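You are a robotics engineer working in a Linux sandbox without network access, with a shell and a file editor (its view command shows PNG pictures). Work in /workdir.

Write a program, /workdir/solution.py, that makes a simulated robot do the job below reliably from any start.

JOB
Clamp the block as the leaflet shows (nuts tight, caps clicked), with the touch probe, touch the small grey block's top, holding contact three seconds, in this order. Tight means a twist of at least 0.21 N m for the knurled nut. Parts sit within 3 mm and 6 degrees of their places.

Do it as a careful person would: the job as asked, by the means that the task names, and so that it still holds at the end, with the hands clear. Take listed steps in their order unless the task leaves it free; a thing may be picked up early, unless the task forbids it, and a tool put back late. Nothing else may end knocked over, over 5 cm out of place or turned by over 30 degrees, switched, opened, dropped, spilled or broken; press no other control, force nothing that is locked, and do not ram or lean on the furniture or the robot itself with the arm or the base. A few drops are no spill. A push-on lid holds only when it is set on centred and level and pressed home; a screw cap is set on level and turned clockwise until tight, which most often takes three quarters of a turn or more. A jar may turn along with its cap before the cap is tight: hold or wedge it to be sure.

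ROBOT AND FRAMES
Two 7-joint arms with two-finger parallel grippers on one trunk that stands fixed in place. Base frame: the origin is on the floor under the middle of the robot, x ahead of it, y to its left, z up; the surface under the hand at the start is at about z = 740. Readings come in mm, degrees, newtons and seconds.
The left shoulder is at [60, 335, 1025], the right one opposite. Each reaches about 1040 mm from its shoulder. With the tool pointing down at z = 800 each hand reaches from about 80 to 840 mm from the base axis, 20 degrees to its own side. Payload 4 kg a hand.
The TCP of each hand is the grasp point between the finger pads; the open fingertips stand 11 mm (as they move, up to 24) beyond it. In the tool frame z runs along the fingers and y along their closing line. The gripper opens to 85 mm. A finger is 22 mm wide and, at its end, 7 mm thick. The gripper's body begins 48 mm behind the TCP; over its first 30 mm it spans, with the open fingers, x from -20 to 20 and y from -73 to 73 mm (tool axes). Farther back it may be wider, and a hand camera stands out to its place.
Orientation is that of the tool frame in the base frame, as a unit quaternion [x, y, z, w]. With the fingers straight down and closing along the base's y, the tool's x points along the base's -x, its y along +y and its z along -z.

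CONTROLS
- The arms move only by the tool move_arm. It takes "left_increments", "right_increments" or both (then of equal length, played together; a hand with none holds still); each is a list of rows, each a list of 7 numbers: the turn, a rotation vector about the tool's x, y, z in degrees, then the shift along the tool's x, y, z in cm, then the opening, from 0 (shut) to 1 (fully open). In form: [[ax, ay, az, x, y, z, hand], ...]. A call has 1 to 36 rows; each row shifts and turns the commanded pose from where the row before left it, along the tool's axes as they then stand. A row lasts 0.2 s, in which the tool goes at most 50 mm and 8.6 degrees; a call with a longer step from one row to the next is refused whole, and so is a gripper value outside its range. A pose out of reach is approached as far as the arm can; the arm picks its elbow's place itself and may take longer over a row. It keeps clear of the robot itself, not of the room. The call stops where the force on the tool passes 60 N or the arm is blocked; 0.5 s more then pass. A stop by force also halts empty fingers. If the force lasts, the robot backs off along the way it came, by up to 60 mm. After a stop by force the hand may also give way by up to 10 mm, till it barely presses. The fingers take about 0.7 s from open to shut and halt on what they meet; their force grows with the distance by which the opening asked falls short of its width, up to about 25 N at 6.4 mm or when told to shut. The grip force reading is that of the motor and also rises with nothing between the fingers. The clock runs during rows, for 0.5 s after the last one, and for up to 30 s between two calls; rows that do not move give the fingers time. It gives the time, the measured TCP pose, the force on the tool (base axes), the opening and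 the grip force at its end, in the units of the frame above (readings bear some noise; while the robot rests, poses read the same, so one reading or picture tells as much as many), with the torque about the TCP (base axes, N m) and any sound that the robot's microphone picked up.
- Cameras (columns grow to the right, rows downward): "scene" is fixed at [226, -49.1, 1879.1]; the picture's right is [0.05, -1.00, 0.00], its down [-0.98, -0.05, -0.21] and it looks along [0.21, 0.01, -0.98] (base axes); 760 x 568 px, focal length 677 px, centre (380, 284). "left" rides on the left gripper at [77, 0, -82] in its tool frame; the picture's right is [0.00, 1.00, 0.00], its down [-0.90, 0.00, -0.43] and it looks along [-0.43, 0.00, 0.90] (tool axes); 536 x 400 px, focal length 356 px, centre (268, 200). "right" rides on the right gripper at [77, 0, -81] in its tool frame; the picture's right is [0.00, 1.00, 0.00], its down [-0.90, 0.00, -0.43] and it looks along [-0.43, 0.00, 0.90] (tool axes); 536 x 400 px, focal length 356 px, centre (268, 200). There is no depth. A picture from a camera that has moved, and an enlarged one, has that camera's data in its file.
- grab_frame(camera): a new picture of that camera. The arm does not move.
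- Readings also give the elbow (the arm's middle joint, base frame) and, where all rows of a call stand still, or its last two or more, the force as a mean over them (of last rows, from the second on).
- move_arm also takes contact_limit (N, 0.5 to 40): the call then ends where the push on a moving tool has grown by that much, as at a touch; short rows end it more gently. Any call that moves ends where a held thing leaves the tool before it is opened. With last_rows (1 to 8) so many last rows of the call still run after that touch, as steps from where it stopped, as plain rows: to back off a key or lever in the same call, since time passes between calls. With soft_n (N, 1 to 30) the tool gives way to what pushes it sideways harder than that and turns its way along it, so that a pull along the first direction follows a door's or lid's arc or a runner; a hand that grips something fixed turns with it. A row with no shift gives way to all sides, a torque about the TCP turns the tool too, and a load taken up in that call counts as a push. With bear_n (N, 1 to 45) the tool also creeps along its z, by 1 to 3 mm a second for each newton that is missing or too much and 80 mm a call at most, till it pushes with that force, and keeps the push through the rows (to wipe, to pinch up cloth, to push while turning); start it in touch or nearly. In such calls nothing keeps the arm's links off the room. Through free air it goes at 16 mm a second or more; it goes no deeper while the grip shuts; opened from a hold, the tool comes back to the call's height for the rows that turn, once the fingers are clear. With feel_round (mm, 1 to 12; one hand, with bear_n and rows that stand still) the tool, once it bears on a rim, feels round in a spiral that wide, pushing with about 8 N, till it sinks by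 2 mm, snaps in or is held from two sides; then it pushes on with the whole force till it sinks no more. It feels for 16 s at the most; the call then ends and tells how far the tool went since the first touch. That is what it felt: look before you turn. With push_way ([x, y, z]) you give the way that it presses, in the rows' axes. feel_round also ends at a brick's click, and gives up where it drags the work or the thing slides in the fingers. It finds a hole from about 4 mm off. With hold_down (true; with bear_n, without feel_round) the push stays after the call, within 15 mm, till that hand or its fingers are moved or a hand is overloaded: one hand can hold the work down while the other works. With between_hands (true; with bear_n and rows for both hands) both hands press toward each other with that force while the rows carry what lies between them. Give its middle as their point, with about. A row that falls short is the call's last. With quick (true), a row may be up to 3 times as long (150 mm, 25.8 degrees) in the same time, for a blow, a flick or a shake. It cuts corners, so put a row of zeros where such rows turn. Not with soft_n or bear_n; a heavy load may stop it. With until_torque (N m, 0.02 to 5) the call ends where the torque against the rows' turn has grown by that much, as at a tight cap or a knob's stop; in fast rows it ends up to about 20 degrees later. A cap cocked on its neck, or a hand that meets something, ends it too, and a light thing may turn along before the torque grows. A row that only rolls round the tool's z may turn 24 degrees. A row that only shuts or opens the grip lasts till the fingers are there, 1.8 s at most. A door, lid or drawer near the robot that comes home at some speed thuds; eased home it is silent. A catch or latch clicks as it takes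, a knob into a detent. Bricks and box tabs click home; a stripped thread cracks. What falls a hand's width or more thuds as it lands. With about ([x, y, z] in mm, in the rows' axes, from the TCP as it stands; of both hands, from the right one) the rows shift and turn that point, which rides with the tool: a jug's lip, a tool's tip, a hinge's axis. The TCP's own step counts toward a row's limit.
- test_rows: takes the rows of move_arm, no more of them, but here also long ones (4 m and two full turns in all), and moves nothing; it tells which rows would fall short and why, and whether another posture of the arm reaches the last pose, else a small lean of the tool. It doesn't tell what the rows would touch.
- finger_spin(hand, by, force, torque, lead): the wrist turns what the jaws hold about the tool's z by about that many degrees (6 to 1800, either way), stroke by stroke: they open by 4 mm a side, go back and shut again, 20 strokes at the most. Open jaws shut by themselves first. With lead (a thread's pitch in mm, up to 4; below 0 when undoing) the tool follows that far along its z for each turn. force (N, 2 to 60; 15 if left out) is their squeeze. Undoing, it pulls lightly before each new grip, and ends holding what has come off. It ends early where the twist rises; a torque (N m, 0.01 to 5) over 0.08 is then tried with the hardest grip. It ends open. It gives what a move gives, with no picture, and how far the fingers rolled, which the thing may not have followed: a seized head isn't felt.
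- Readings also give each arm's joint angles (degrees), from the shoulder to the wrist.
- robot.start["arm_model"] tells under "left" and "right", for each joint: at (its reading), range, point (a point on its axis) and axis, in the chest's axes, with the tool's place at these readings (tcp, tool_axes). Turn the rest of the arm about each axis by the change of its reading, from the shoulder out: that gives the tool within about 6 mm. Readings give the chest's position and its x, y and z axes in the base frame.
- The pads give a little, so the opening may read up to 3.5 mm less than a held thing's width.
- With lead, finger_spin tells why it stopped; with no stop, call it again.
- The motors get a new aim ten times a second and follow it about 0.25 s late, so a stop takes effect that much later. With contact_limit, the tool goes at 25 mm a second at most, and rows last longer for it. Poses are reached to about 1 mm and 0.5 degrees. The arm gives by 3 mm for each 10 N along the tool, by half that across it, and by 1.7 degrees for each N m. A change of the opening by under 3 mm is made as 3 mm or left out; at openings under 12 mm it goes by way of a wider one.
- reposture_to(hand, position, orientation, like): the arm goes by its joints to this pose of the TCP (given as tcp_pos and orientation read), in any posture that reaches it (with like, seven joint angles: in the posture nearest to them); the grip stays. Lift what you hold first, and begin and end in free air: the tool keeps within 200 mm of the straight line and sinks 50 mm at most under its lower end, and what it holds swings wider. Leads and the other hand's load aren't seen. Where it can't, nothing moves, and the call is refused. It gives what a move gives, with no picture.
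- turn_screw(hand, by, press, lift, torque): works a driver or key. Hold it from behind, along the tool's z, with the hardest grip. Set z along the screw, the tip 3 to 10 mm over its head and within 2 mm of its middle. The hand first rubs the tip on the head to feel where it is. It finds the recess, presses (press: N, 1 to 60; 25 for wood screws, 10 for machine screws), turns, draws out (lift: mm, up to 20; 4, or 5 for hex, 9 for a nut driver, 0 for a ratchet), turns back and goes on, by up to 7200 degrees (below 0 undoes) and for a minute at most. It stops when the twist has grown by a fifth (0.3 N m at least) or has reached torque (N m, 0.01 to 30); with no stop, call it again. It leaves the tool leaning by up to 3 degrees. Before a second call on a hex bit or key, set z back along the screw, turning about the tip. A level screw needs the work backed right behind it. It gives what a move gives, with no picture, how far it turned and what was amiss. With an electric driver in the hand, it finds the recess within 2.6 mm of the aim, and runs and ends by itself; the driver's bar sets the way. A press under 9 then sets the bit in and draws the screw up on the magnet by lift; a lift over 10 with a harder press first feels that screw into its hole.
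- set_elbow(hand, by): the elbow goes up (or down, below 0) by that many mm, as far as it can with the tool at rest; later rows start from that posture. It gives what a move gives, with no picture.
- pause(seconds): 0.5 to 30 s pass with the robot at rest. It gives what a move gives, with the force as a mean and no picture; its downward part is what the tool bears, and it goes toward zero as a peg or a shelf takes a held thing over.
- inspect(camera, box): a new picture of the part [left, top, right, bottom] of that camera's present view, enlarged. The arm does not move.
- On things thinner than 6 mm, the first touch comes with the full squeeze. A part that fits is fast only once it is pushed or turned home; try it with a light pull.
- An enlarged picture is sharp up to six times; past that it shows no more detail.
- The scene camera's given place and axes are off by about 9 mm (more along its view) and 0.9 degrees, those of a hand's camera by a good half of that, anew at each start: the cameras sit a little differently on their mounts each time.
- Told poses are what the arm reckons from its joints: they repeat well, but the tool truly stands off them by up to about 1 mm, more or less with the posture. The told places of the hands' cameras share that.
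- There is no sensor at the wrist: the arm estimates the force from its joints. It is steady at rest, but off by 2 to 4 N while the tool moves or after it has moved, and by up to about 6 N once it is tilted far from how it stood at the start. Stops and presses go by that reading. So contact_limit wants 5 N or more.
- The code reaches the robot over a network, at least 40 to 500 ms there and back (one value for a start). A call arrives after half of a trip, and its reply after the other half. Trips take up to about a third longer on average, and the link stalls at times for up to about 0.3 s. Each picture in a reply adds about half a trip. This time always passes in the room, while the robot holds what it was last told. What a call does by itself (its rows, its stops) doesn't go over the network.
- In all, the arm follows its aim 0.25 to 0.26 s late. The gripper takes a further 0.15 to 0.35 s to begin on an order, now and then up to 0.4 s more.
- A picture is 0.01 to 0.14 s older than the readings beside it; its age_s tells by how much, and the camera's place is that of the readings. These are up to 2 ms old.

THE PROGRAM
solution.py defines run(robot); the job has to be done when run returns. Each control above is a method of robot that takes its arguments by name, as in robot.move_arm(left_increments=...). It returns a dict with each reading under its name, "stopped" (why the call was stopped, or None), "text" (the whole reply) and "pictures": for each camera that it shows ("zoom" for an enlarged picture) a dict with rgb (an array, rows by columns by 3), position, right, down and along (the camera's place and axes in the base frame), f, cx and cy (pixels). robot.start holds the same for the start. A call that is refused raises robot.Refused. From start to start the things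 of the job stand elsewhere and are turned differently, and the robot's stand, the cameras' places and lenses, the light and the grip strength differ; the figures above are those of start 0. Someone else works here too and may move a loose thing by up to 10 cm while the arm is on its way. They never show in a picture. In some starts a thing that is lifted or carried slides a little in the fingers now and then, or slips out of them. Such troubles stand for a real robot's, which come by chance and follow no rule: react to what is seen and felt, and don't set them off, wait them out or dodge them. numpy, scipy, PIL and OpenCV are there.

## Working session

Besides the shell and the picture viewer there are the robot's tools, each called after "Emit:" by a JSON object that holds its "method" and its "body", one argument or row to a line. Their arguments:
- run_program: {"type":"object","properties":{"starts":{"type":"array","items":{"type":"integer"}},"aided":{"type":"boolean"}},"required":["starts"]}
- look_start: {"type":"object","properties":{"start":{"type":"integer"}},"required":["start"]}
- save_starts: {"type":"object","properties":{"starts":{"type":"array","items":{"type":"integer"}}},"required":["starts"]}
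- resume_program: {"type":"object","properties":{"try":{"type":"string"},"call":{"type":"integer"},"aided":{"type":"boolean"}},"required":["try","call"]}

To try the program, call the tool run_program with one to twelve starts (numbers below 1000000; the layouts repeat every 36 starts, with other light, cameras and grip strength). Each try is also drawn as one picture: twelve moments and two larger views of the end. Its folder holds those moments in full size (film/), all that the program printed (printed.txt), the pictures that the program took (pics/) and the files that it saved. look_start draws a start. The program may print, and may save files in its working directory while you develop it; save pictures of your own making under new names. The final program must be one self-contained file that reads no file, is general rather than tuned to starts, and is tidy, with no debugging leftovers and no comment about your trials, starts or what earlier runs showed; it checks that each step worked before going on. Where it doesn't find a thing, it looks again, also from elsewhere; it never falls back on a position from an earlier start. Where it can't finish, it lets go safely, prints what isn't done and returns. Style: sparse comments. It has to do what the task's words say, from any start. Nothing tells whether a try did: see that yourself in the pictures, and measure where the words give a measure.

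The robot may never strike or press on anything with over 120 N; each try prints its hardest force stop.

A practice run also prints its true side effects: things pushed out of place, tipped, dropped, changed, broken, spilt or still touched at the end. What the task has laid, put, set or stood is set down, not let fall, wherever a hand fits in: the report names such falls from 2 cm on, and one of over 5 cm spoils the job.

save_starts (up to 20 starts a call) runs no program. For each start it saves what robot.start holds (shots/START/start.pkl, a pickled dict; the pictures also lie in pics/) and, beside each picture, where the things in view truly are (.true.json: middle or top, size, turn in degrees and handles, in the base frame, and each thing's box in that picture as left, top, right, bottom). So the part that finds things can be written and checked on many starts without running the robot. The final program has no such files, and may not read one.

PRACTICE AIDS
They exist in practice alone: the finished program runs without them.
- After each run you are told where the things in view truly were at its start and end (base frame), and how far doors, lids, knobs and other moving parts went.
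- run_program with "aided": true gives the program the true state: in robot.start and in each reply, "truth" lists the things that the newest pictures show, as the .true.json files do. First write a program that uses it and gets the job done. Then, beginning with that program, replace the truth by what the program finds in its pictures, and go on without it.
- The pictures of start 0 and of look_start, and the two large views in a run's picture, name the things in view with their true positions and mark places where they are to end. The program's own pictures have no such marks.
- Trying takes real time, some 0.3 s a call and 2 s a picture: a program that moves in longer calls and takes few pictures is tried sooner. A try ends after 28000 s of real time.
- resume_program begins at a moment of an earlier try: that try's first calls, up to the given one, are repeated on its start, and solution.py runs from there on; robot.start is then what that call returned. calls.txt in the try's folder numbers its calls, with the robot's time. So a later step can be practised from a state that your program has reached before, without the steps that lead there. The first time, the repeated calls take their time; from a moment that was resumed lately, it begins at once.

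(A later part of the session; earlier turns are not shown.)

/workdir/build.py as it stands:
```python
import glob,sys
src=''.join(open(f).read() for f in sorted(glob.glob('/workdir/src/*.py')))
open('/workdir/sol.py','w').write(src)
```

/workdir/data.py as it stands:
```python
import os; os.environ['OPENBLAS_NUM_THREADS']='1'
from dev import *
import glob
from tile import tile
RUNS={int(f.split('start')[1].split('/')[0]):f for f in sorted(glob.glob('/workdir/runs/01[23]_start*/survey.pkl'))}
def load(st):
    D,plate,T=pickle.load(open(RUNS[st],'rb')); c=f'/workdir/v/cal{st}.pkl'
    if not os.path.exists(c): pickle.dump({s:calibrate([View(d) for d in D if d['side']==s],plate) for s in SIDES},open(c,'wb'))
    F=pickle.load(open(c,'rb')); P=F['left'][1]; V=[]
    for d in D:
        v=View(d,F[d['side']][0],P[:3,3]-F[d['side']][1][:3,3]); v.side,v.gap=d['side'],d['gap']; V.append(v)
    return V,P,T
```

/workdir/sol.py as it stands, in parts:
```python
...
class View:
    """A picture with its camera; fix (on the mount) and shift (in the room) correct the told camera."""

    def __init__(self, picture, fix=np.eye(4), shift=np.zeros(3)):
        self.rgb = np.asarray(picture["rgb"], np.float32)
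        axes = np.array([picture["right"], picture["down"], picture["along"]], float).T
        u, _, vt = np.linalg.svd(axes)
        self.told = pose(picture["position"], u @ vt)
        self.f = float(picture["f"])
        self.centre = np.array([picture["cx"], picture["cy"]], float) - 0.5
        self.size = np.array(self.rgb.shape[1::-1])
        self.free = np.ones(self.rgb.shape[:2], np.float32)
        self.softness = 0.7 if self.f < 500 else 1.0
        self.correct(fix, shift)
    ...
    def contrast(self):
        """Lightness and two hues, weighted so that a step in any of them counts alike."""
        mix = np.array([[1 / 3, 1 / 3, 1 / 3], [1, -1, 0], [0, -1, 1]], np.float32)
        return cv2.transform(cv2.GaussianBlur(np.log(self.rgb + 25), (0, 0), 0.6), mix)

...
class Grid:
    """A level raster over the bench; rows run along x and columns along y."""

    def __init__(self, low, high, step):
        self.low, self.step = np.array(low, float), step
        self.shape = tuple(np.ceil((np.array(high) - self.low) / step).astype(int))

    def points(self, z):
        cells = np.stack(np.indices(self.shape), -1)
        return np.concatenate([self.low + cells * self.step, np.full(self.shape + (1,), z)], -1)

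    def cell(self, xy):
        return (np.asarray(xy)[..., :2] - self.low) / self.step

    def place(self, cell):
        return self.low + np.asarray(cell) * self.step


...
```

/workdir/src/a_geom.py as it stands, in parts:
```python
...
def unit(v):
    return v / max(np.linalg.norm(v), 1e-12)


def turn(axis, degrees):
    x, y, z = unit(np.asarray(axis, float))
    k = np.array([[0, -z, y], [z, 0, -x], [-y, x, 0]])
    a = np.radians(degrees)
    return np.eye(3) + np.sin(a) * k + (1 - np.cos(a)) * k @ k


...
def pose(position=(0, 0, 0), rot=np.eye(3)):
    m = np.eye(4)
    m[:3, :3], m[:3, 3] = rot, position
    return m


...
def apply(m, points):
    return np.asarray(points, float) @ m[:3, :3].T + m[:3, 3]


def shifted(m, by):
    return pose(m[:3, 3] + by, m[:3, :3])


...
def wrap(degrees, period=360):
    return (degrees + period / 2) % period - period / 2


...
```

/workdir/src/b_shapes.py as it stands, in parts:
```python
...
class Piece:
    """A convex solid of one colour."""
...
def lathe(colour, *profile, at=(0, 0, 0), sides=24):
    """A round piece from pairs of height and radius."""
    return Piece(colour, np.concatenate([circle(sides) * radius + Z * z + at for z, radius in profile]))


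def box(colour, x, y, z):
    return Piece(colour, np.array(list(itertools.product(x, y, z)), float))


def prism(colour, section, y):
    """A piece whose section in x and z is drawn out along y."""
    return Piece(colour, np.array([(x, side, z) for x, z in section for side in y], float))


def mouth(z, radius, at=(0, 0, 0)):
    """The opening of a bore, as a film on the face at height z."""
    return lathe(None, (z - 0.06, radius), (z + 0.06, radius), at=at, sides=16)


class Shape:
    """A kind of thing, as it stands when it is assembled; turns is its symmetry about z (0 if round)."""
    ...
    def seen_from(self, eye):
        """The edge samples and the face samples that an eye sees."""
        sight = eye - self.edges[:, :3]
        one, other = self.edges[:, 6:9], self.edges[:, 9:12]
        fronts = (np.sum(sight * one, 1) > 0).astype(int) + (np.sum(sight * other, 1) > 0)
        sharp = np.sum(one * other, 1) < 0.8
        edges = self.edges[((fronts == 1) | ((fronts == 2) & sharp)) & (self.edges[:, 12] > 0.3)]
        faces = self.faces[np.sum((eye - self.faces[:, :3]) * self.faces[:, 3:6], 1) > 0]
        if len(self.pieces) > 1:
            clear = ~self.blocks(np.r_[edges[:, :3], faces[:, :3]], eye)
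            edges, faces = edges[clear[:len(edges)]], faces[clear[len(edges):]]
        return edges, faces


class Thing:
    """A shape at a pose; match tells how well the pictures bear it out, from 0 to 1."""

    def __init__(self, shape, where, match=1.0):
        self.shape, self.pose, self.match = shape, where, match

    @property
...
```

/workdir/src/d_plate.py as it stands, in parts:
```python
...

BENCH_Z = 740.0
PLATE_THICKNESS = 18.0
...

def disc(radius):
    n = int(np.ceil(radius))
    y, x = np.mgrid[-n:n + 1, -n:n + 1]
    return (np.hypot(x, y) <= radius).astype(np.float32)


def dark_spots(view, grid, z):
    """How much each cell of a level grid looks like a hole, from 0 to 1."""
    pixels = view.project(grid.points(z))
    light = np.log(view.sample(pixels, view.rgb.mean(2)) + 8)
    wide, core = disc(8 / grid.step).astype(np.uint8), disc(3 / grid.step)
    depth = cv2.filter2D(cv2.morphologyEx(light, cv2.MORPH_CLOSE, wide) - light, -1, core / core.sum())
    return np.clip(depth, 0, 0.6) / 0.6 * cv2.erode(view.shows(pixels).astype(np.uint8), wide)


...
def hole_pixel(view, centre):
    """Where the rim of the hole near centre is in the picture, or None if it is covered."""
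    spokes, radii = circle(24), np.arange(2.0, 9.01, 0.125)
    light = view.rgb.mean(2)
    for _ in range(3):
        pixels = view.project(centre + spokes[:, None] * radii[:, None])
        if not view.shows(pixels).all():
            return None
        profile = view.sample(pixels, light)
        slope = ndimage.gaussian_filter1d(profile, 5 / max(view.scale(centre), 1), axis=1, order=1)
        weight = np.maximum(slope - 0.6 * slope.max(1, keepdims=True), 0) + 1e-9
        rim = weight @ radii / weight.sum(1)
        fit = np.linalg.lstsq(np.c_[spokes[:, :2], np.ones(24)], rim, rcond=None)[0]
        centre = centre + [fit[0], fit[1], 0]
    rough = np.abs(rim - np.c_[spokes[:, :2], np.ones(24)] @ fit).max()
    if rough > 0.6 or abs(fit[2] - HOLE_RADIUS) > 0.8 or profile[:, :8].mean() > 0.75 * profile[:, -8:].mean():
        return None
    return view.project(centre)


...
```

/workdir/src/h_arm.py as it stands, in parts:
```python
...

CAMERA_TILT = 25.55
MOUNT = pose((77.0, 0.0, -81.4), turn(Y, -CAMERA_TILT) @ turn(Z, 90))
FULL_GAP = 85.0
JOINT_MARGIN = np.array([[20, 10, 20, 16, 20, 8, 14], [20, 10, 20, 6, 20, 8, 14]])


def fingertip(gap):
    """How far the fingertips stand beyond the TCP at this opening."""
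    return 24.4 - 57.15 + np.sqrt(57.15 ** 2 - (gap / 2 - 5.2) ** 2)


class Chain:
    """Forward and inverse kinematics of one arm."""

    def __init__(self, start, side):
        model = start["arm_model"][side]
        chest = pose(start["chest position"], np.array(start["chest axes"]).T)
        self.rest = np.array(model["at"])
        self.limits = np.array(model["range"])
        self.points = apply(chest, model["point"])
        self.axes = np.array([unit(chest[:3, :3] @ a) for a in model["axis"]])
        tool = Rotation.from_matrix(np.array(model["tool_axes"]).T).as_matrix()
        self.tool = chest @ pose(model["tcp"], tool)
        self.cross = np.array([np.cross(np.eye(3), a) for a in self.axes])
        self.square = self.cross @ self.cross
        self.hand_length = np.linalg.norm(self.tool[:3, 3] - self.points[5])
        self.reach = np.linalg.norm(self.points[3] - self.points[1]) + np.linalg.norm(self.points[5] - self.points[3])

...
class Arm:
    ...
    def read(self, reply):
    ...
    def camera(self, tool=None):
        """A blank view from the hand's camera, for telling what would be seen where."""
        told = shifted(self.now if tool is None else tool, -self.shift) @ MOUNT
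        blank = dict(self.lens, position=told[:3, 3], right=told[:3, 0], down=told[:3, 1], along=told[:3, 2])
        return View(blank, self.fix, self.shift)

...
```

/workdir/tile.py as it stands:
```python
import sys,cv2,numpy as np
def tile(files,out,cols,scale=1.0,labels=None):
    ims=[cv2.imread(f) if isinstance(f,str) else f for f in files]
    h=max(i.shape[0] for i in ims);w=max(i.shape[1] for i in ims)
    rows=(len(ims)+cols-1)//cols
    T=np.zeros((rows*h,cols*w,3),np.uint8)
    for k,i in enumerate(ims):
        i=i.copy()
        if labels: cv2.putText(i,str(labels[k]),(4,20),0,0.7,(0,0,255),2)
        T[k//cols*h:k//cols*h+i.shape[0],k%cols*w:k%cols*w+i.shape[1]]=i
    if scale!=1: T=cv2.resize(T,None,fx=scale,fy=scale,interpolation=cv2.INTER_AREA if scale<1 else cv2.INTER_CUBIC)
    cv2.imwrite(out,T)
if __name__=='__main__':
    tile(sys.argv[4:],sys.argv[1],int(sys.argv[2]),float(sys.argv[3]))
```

View /workdir/v/a.png

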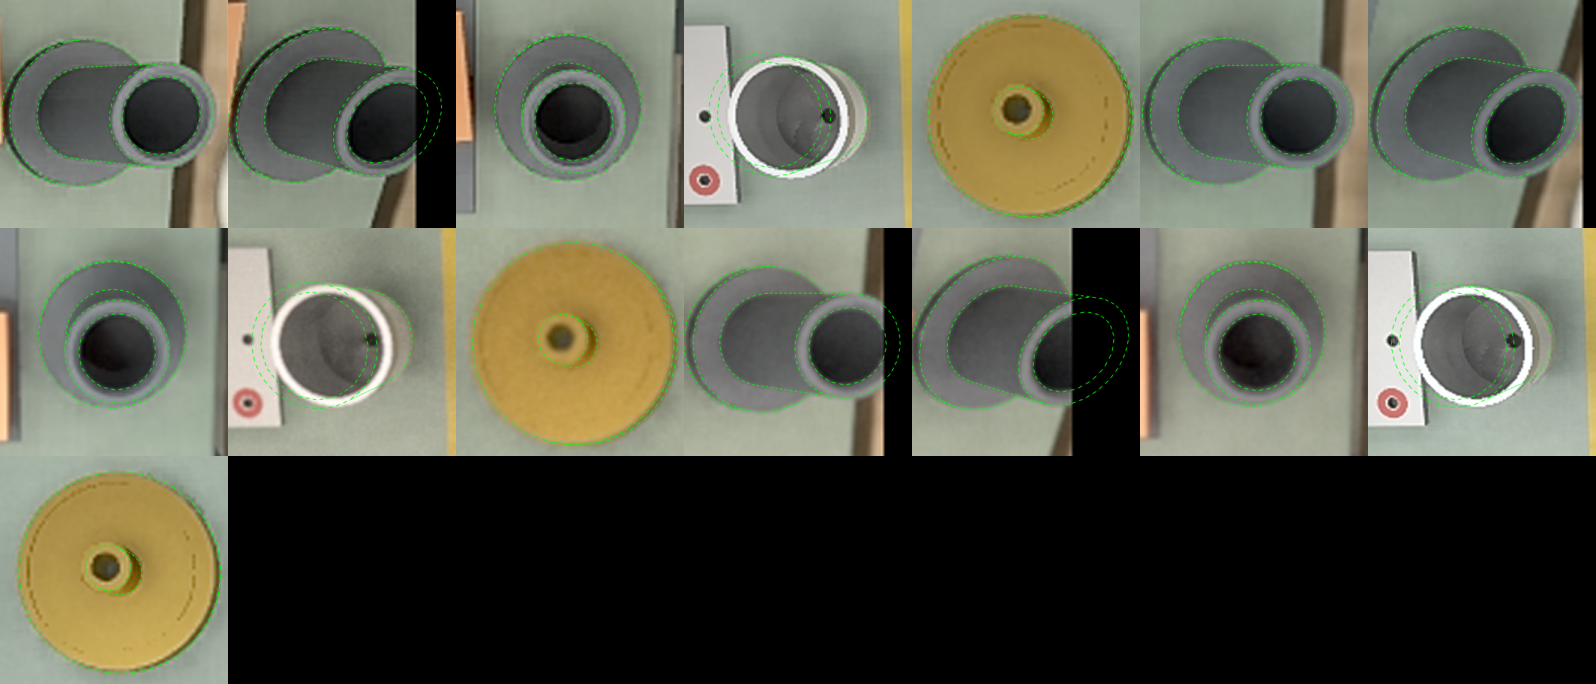

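```bash
cd /workdir
cat >> src/b_shapes.py <<'E'


BENCH_Z = 740.0
PLATE_THICKNESS = 18.0
PITCH = 35.0
HOLE_RADIUS = 5.3
HOLES = np.array([(i * PITCH, j * PITCH, 0) for i in range(-2, 3) for j in range(-3, 4) if (i, abs(j)) != (0, 2)])
STUD_HEIGHT = 58.0
STEM_LENGTH = 15.0
RACK_HOLES = [(-73, y, 0) for y in (-69, -23, 23, 69)] + [(-27, y, 0) for y in (-69, -23)]
RACK_PEGS = [(21, y, 0) for y in (-69, -23, 23, 69)] + [(-27, y, 0) for y in (23, 69)]

PLATE = Shape("fixture plate", [box("steel", (-90, 90), (-125, 125), (-PLATE_THICKNESS, 0)),
                                box("steel", (-12, 12), (-147, 147), (-PLATE_THICKNESS, -10))], 2, 12)
STUD = Shape("stud", [lathe("steel", (0, 4), (STUD_HEIGHT - 0.9, 4), (STUD_HEIGHT, 3.1), sides=16)], 0, 4)
RACK = Shape("parts rack", [box("grey", (-88, 88), (-86, 86), (0, 18))]
             + [mouth(18, HOLE_RADIUS, at) for at in RACK_HOLES], 1, 12)
PEG = Shape("peg", [lathe("steel", (0, 3.5), (16, 3.5), sides=8)])
RAILS = Shape("rail rack", [box("grey", (-72, 72), (-64, 64), (0, 4))]
              + [box("grey", (-68, 68), (y - 3.5, y + 3.5), (4, 12)) for y in (-20, 20)], 2, 10)
HOLDER = Shape("probe holder", [lathe("grey", (0, 30), (6.5, 30)), lathe("grey", (6.5, 19), (54, 19)), mouth(54, 14)], 0, 7)

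PIN = Shape("locating pin", [lathe("black", (0, 4), (1.1, 5), (STEM_LENGTH, 5)),
                             lathe("black", (STEM_LENGTH, 8), (35, 8), (41, 6))])
POST = Shape("heel post", [lathe("red", (0, 3.7), (1.3, 5), (STEM_LENGTH, 5)),
                           lathe("red", (STEM_LENGTH, 9), (15.5, 9.5), (26.2, 9.5), (26.7, 9))])
BUSH = Shape("brass bush", [lathe("brass", (0, 8.3), (0.5, 8.8), (10.9, 8.8), (11.4, 8.3)), mouth(0, 5), mouth(11.4, 5)])
WASHER = Shape("washer", [lathe("steel", (0, 10.9), (0.4, 11.3), (3.6, 11.3), (4, 10.9)), mouth(0, 5), mouth(4, 5)])
NUT = Shape("knurled nut", [lathe("black", (0, 8.7), (6, 8.7)), lathe("black", (6, 15.2), (15.4, 15.2), (16, 14.6)),
                            mouth(0, 5.1), mouth(16, 5.1)], 0, 4)
CAP = Shape("spatter cap", [lathe("yellow", (0, 8), (13, 8), (16, 5)), mouth(0, 6)])
STRAP = Shape("strap clamp", [prism("blue", [(-46, 0), (-46, 11.8), (14, 11.8), (32, 3.8), (32, 0)], (-11, 11)),
                              mouth(0, 4.9), mouth(11.8, 4.9)], 1, 5)
COPPER = Shape("copper plate", [box("copper", (-60, 60), (-26, 26), (0, 6))], 2, 7)
BLOCK = Shape("grey block", [box("grey", (-60, 60), (-25.8, 25.8), (0, 6)), box("grey", (-20, 20), (-10, 10), (6, 40)),
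                             box("grey", (-13.4, 13.4), (-7.3, 7.3), (40, 54)), box("grey", (-20, 20), (-10, 10), (54, 62))], 2, 7)
PROBE = Shape("touch probe", [lathe("copper", (0, 1.8), (24.5, 12), (30, 12)), lathe("black", (30, 12.7), (98, 12.7)),
                              box("yellow", (-12.6, 12.6), (-16.6, 16.6), (98, 122.4))], 2, 6)
E
python3 - <<'E'
s=open('/workdir/src/d_plate.py').read()
a=s.index('BENCH_Z = 740.0'); b=s.index('def disc')
s=s[:a].rstrip('\n')+'\n\n'+s[b:]
open('/workdir/src/d_plate.py','w').write(s)
s=open('/workdir/src/b_shapes.py').read()
s=s.replace('''        return edges, faces


class Thing''','''        return edges, faces

    @lru_cache(maxsize=20000)
    def seen_along(self, direction):
        """As seen_from, for a rounded direction."""
        return self.seen_from(self.middle + 400 * unit(np.array(direction) + [0.01, 0.02, 0.03]))


class Thing''')
open('/workdir/src/b_shapes.py','w').write(s)
E
cat > src/c_view.py <<'E'


# ---------------------------------------------------------------- pictures

HUES = {"red": (6, 20, 0.3), "copper": (39, 14, 0.22), "brass": (71, 14, 0.25), "yellow": (84, 9, 0.4), "blue": (232, 35, 0.2)}


def ramp(values, low, high):
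    return np.clip((values - low) / (high - low), 0, 1)


def mat_tone(rgb):
    """The logarithm of the green mat's colour in a picture, which sets white balance and exposure."""
    tone = np.log(cv2.blur(np.asarray(rgb, np.float32), (7, 7)) + 4).reshape(-1, 3)
    green = tone[:, 1] - (tone[:, 0] + tone[:, 2]) / 2
    likely = tone[(green > 0.06) & (green < 0.2) & (tone[:, 0] - tone[:, 1] < -0.02) & (tone[:, 1] > 4)]
    return np.median(likely if len(likely) else tone, 0)


class View:
    """A picture with its camera; fix (on the mount) and shift (in the room) correct the told camera.

    free is 0 where the picture shows the hand or a thing that is already known, and plain is 1 where it shows
    the furniture.
    """

    def __init__(self, picture, fix=np.eye(4), shift=np.zeros(3), mat=None):
        self.rgb = np.asarray(picture["rgb"], np.float32)
        axes = np.array([picture["right"], picture["down"], picture["along"]], float).T
        u, _, vt = np.linalg.svd(axes)
        self.told = pose(picture["position"], u @ vt)
        self.f = float(picture["f"])
        self.centre = np.array([picture["cx"], picture["cy"]], float) - 0.5
        self.size = np.array(self.rgb.shape[1::-1])
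        self.free = np.ones(self.rgb.shape[:2], np.float32)
        self.plain = np.zeros(self.rgb.shape[:2], np.float32)
        self.softness = 0.7 if self.f < 500 else 1.0
        self.mat, self.likenesses = mat, {}
        self.correct(fix, shift)

    def correct(self, fix, shift=np.zeros(3)):
        self.pose = shifted(self.told @ fix, shift)
        self.eye = self.pose[:3, 3]

    def around(self, point, radius, scale):
        """The part of the picture round a point, with at most scale pixels to the mm."""
        factor = min(1.0, scale / self.scale(point))
        half = int(np.ceil(1.25 * radius * self.scale(point) * factor)) + 4
        corner = np.round(self.project(point) * factor) - half
        move = np.array([[factor, 0, -corner[0]], [0, factor, -corner[1]]])
        rgb = self.rgb if factor > 0.8 else cv2.GaussianBlur(self.rgb, (0, 0), 0.45 / factor)
        right, down, along = self.pose[:3, :3].T
        cx, cy = self.centre * factor - corner + 0.5
        part = View(dict(rgb=cv2.warpAffine(rgb, move, (2 * half, 2 * half), borderMode=cv2.BORDER_REPLICATE),
                         position=self.eye, right=right, down=down, along=along, f=self.f * factor, cx=cx, cy=cy), mat=self.mat)
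        part.free, part.plain = (cv2.warpAffine(mask, move, (2 * half, 2 * half)) for mask in (self.free, self.plain))
        part.softness = 0.7
        return part

    def project(self, points):
        local = (np.asarray(points, float) - self.eye) @ self.pose[:3, :3]
        return self.centre + self.f * local[..., :2] / np.maximum(local[..., 2:], 1.0)

    def ray(self, pixels):
        flat = (np.asarray(pixels, float) - self.centre) / self.f
        return np.concatenate([flat, np.ones_like(flat[..., :1])], -1) @ self.pose[:3, :3].T

    def at_height(self, pixels, z):
        rays = self.ray(pixels)
        return self.eye + rays * (z - self.eye[2]) / rays[..., 2:]

    def scale(self, points):
        return self.f / np.maximum((points - self.eye) @ self.pose[:3, 2], 1.0)

    def sample(self, pixels, image):
        grid = np.asarray(pixels, np.float32)
        if grid.size == 0:
            return np.zeros(grid.shape[:-1] + image.shape[2:], np.float32)
        values = cv2.remap(image, grid if grid.ndim == 3 else grid.reshape(1, -1, 2), None, cv2.INTER_LINEAR)
        return values.reshape(grid.shape[:-1] + image.shape[2:])

    def shows(self, pixels):
        return self.sample(pixels, self.free) > 0.99

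    def level(self, image, grid, z):
        """An image laid out on a grid at height z."""
        axes = np.c_[Y * grid.step, X * grid.step, np.r_[grid.low, z] - self.eye]
        lens = np.array([[self.f, 0, self.centre[0]], [0, self.f, self.centre[1]], [0, 0, 1]])
        return cv2.warpPerspective(image, lens @ self.pose[:3, :3].T @ axes, grid.shape[::-1],
                                   flags=cv2.INTER_LINEAR | cv2.WARP_INVERSE_MAP)

    def outline(self, things, grow=0):
        """A mask of the things' silhouettes."""
        mask = np.zeros(self.free.shape, np.uint8)
        for thing in things:
            for piece in thing.shape.solids:
                corners = apply(thing.pose, piece.corners)
                if self.scale(corners).min() < self.f / 5:
                    pixels = np.clip(self.project(corners), -3000, 3000)
                    cv2.fillConvexPoly(mask, cv2.convexHull(np.round(pixels * 8).astype(np.int32)), 1, shift=3)
        return cv2.dilate(mask, disc(grow).astype(np.uint8)) > 0

    @cached_property
    def light(self):
        return self.rgb.mean(2)

    @cached_property
    def contrast(self):
        """Lightness and two hues, weighted so that a step in any of them counts alike."""
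        mix = np.array([[1 / 3, 1 / 3, 1 / 3], [1, -1, 0], [0, -1, 1]], np.float32)
        return cv2.transform(cv2.GaussianBlur(np.log(self.rgb + 25), (0, 0), 0.6), mix)

    def edge_ways(self, blur):
        """Cosine and sine of twice each pixel's edge direction, near 0 where there is no edge."""
        dx, dy = (cv2.Sobel(self.contrast, -1, *order, scale=1 / 8) for order in ((1, 0), (0, 1)))
        xx, yy, xy = (cv2.GaussianBlur(np.sum(a * b, 2), (0, 0), blur) for a, b in ((dx, dx), (dy, dy), (dx, dy)))
        return np.dstack([xx - yy, 2 * xy]) / (xx + yy + 0.05 ** 2)[..., None]

    @cached_property
    def tones(self):
        """Lightness against the mat, redness and yellowness against neutral grey."""
        r, g, b = (np.log(cv2.GaussianBlur(self.rgb, (0, 0), 0.7) + 4) - self.mat).astype(np.float32).transpose(2, 0, 1)
        return (r + g + b) / 3, r - g - 0.11, g - b + 0.10

    def likeness(self, colour):
        """How well each pixel fits a named colour, from 0 to 1."""
        if colour not in self.likenesses:
            light, red, yellow = self.tones
            vivid = np.hypot(red, yellow)
            green = ramp(yellow - red, 0.05, 0.15) * ramp(red, 0.0, -0.05)
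            neutral = ramp(vivid, 0.3, 0.2) * (1 - green)
            if colour in HUES:
                hue, width, least = HUES[colour]
                fit = ramp(np.abs(wrap(np.degrees(np.arctan2(yellow, red)) - hue)), 1.3 * width, 0.6 * width)
                fit *= ramp(vivid, 0.7 * least, 1.2 * least)
            elif colour == "black":
                fit = ramp(vivid, 0.45, 0.3) * np.maximum(ramp(light, -0.75, -1.15), (1 - green) * ramp(light, -0.1, -0.3))
            elif colour == "grey":
                fit = np.maximum(neutral * ramp(light, 0.45, 0.25), ramp(vivid, 0.3, 0.2) * ramp(light, -0.6, -0.9))
            elif colour == "steel":
                fit = neutral * ramp(light, -0.45, 0.1)
            elif colour == "paper":
                fit = ramp(vivid, 0.3, 0.2) * ramp(yellow, 0.02, 0.06) * ramp(red, -0.04, 0.0) * ramp(light, -0.1, 0.05)
            else:
                wood = ramp(np.abs(np.degrees(np.arctan2(yellow, red)) - 56), 16, 10) * ramp(vivid, 0.25, 0.35)
                fit = np.maximum(green * ramp(vivid, 0.35, 0.25) * ramp(light, -1.0, -0.7), wood * ramp(light, 0.4, 0.2))
            self.likenesses[colour] = fit.astype(np.float32)
        return self.likenesses[colour]

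    def evidence(self, colour):
        """From 1 where a thing of this colour shows to -1 where none can be."""
        fit = self.likeness(colour)
        return (fit * (2 - self.plain * (colour in ("black", "grey"))) - 1) * self.free


def disc(radius):
    n = int(np.ceil(radius))
    y, x = np.mgrid[-n:n + 1, -n:n + 1]
    return (np.hypot(x, y) <= radius).astype(np.float32)


class Grid:
    """A level raster over the bench; rows run along x and columns along y."""

    def __init__(self, low, high, step):
        self.low, self.step = np.array(low, float), step
        self.shape = tuple(np.ceil((np.array(high) - self.low) / step).astype(int))

    def points(self, z):
        cells = np.stack(np.indices(self.shape), -1)
        return np.concatenate([self.low + cells * self.step, np.full(self.shape + (1,), z)], -1)

    def cell(self, xy):
        return (np.asarray(xy)[..., :2] - self.low) / self.step

    def place(self, cell):
        return self.low + np.asarray(cell) * self.step
E
python3 - <<'E'
s=open('/workdir/src/d_plate.py').read()
a=s.index('def disc'); b=s.index('def dark_spots')
s=s[:a]+s[b:]
s=s.replace("""    pixels = view.project(grid.points(z))
    light = np.log(view.sample(pixels, view.rgb.mean(2)) + 8)""","""    light = np.log(view.level(view.light, grid, z) + 8)""").replace("cv2.erode(view.shows(pixels).astype(np.uint8), wide)","cv2.erode(view.level(view.free, grid, z), wide)")
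s=s.replace("    light = view.rgb.mean(2)\n","").replace("view.sample(pixels, light)","view.sample(pixels, view.light)")
open('/workdir/src/d_plate.py','w').write(s)
E
cat > src/g_hand.py <<'E'


# ---------------------------------------------------------------- the gripper

CAMERA_TILT = 25.55
MOUNT = pose((77.0, 0.0, -81.4), turn(Y, -CAMERA_TILT) @ turn(Z, 90))
FULL_GAP = 85.0
PAD_WIDTH = 22.0


def fingertip(gap):
    """How far the fingertips stand beyond the TCP at this opening."""
    return 24.4 - 57.15 + np.sqrt(57.15 ** 2 - (gap / 2 - 5.2) ** 2)


def finger_pieces(gap):
    tip, pieces = fingertip(gap), []
    pad = [(0, 0, 11), (7, 0, 11), (7.5, 6, 11), (12.5, 18, 11), (14, 38, 11), (0, 38, 11)]
    link = [(3, 30, 14), (17, 26, 14), (29, 41, 19.5), (29, 50, 19.5), (3, 50, 19.5)]
    for side in (-1, 1):
        for section, extra in ((pad, []), (link, [(max(65, 59 + gap / 6), -62, 19.5), (20, -62, 19.5)])):
            rows = [(gap / 2 + out, tip - back, half) for out, back, half in section] + extra
            pieces.append(Piece("black", np.array([(x * half, side * y, z) for y, z, half in rows for x in (-1, 1)])))
    return pieces


@lru_cache(maxsize=None)
def fingers(gap):
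    return Shape("fingers", finger_pieces(gap), spacing=2.3)


HAND_BODY = Shape("hand", [
    box("black", (-20, 20), (-73, 73), (-85, -62)), box("black", (-20, 20), (-40, 40), (-105, -47)),
    box("black", (-57, -20), (-20, 20), (-118, -81)), lathe("black", (-150, 40), (-90, 40), sides=12),
    prism("black", [(30, -118), (66, -93), (88, -81), (98, -103), (75, -118)], (-24, 24)),
    box("black", (30, 78), (-46, 46), (-168, -136)), lathe("black", (-340, 60), (-150, 50), sides=12)], spacing=7)
E
python3 - <<'E'
s=open('/workdir/src/h_arm.py').read()
a=s.index('CAMERA_TILT = '); b=s.index('JOINT_MARGIN'); s=s[:a]+s[b:]
a=s.index('def fingertip'); b=s.index('class Chain'); s=s[:a]+s[b:]
open('/workdir/src/h_arm.py','w').write('\n'+s)
E
python3 build.py
cat > t13.py <<'E'
from data import *
E=pickle.load(open('runs/010_start6/data.pkl','rb')); F=pickle.load(open('v/cal6.pkl','rb')); ims=[]
def gam(v): return np.ascontiguousarray(np.clip(255*(v.rgb[...,::-1]/255)**0.5,0,255).astype(np.uint8))
for d in E:
    if d[0] in('hand','handz','own'):
        v=View(d[2],F[d[1]][0],F['left'][1][:3,3]-F[d[1]][1][:3,3]); im=gam(v)
        th=[Thing(fingers(round(d[4])),d[3])]+([Thing(HAND_BODY,d[3])] if d[0]!='own' else [])
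        m=v.outline(th).astype(np.uint8); im[(m-cv2.erode(m,np.ones((3,3))))>0]=(0,0,255); ims.append(im)
ims=[ims[i] for i in (0,1,2,3,4,7,8,10,11) if i<len(ims)]
tile(ims,'v/a.png',3,1.1)
E
python3 t13.py
```

```text
(no output)
```

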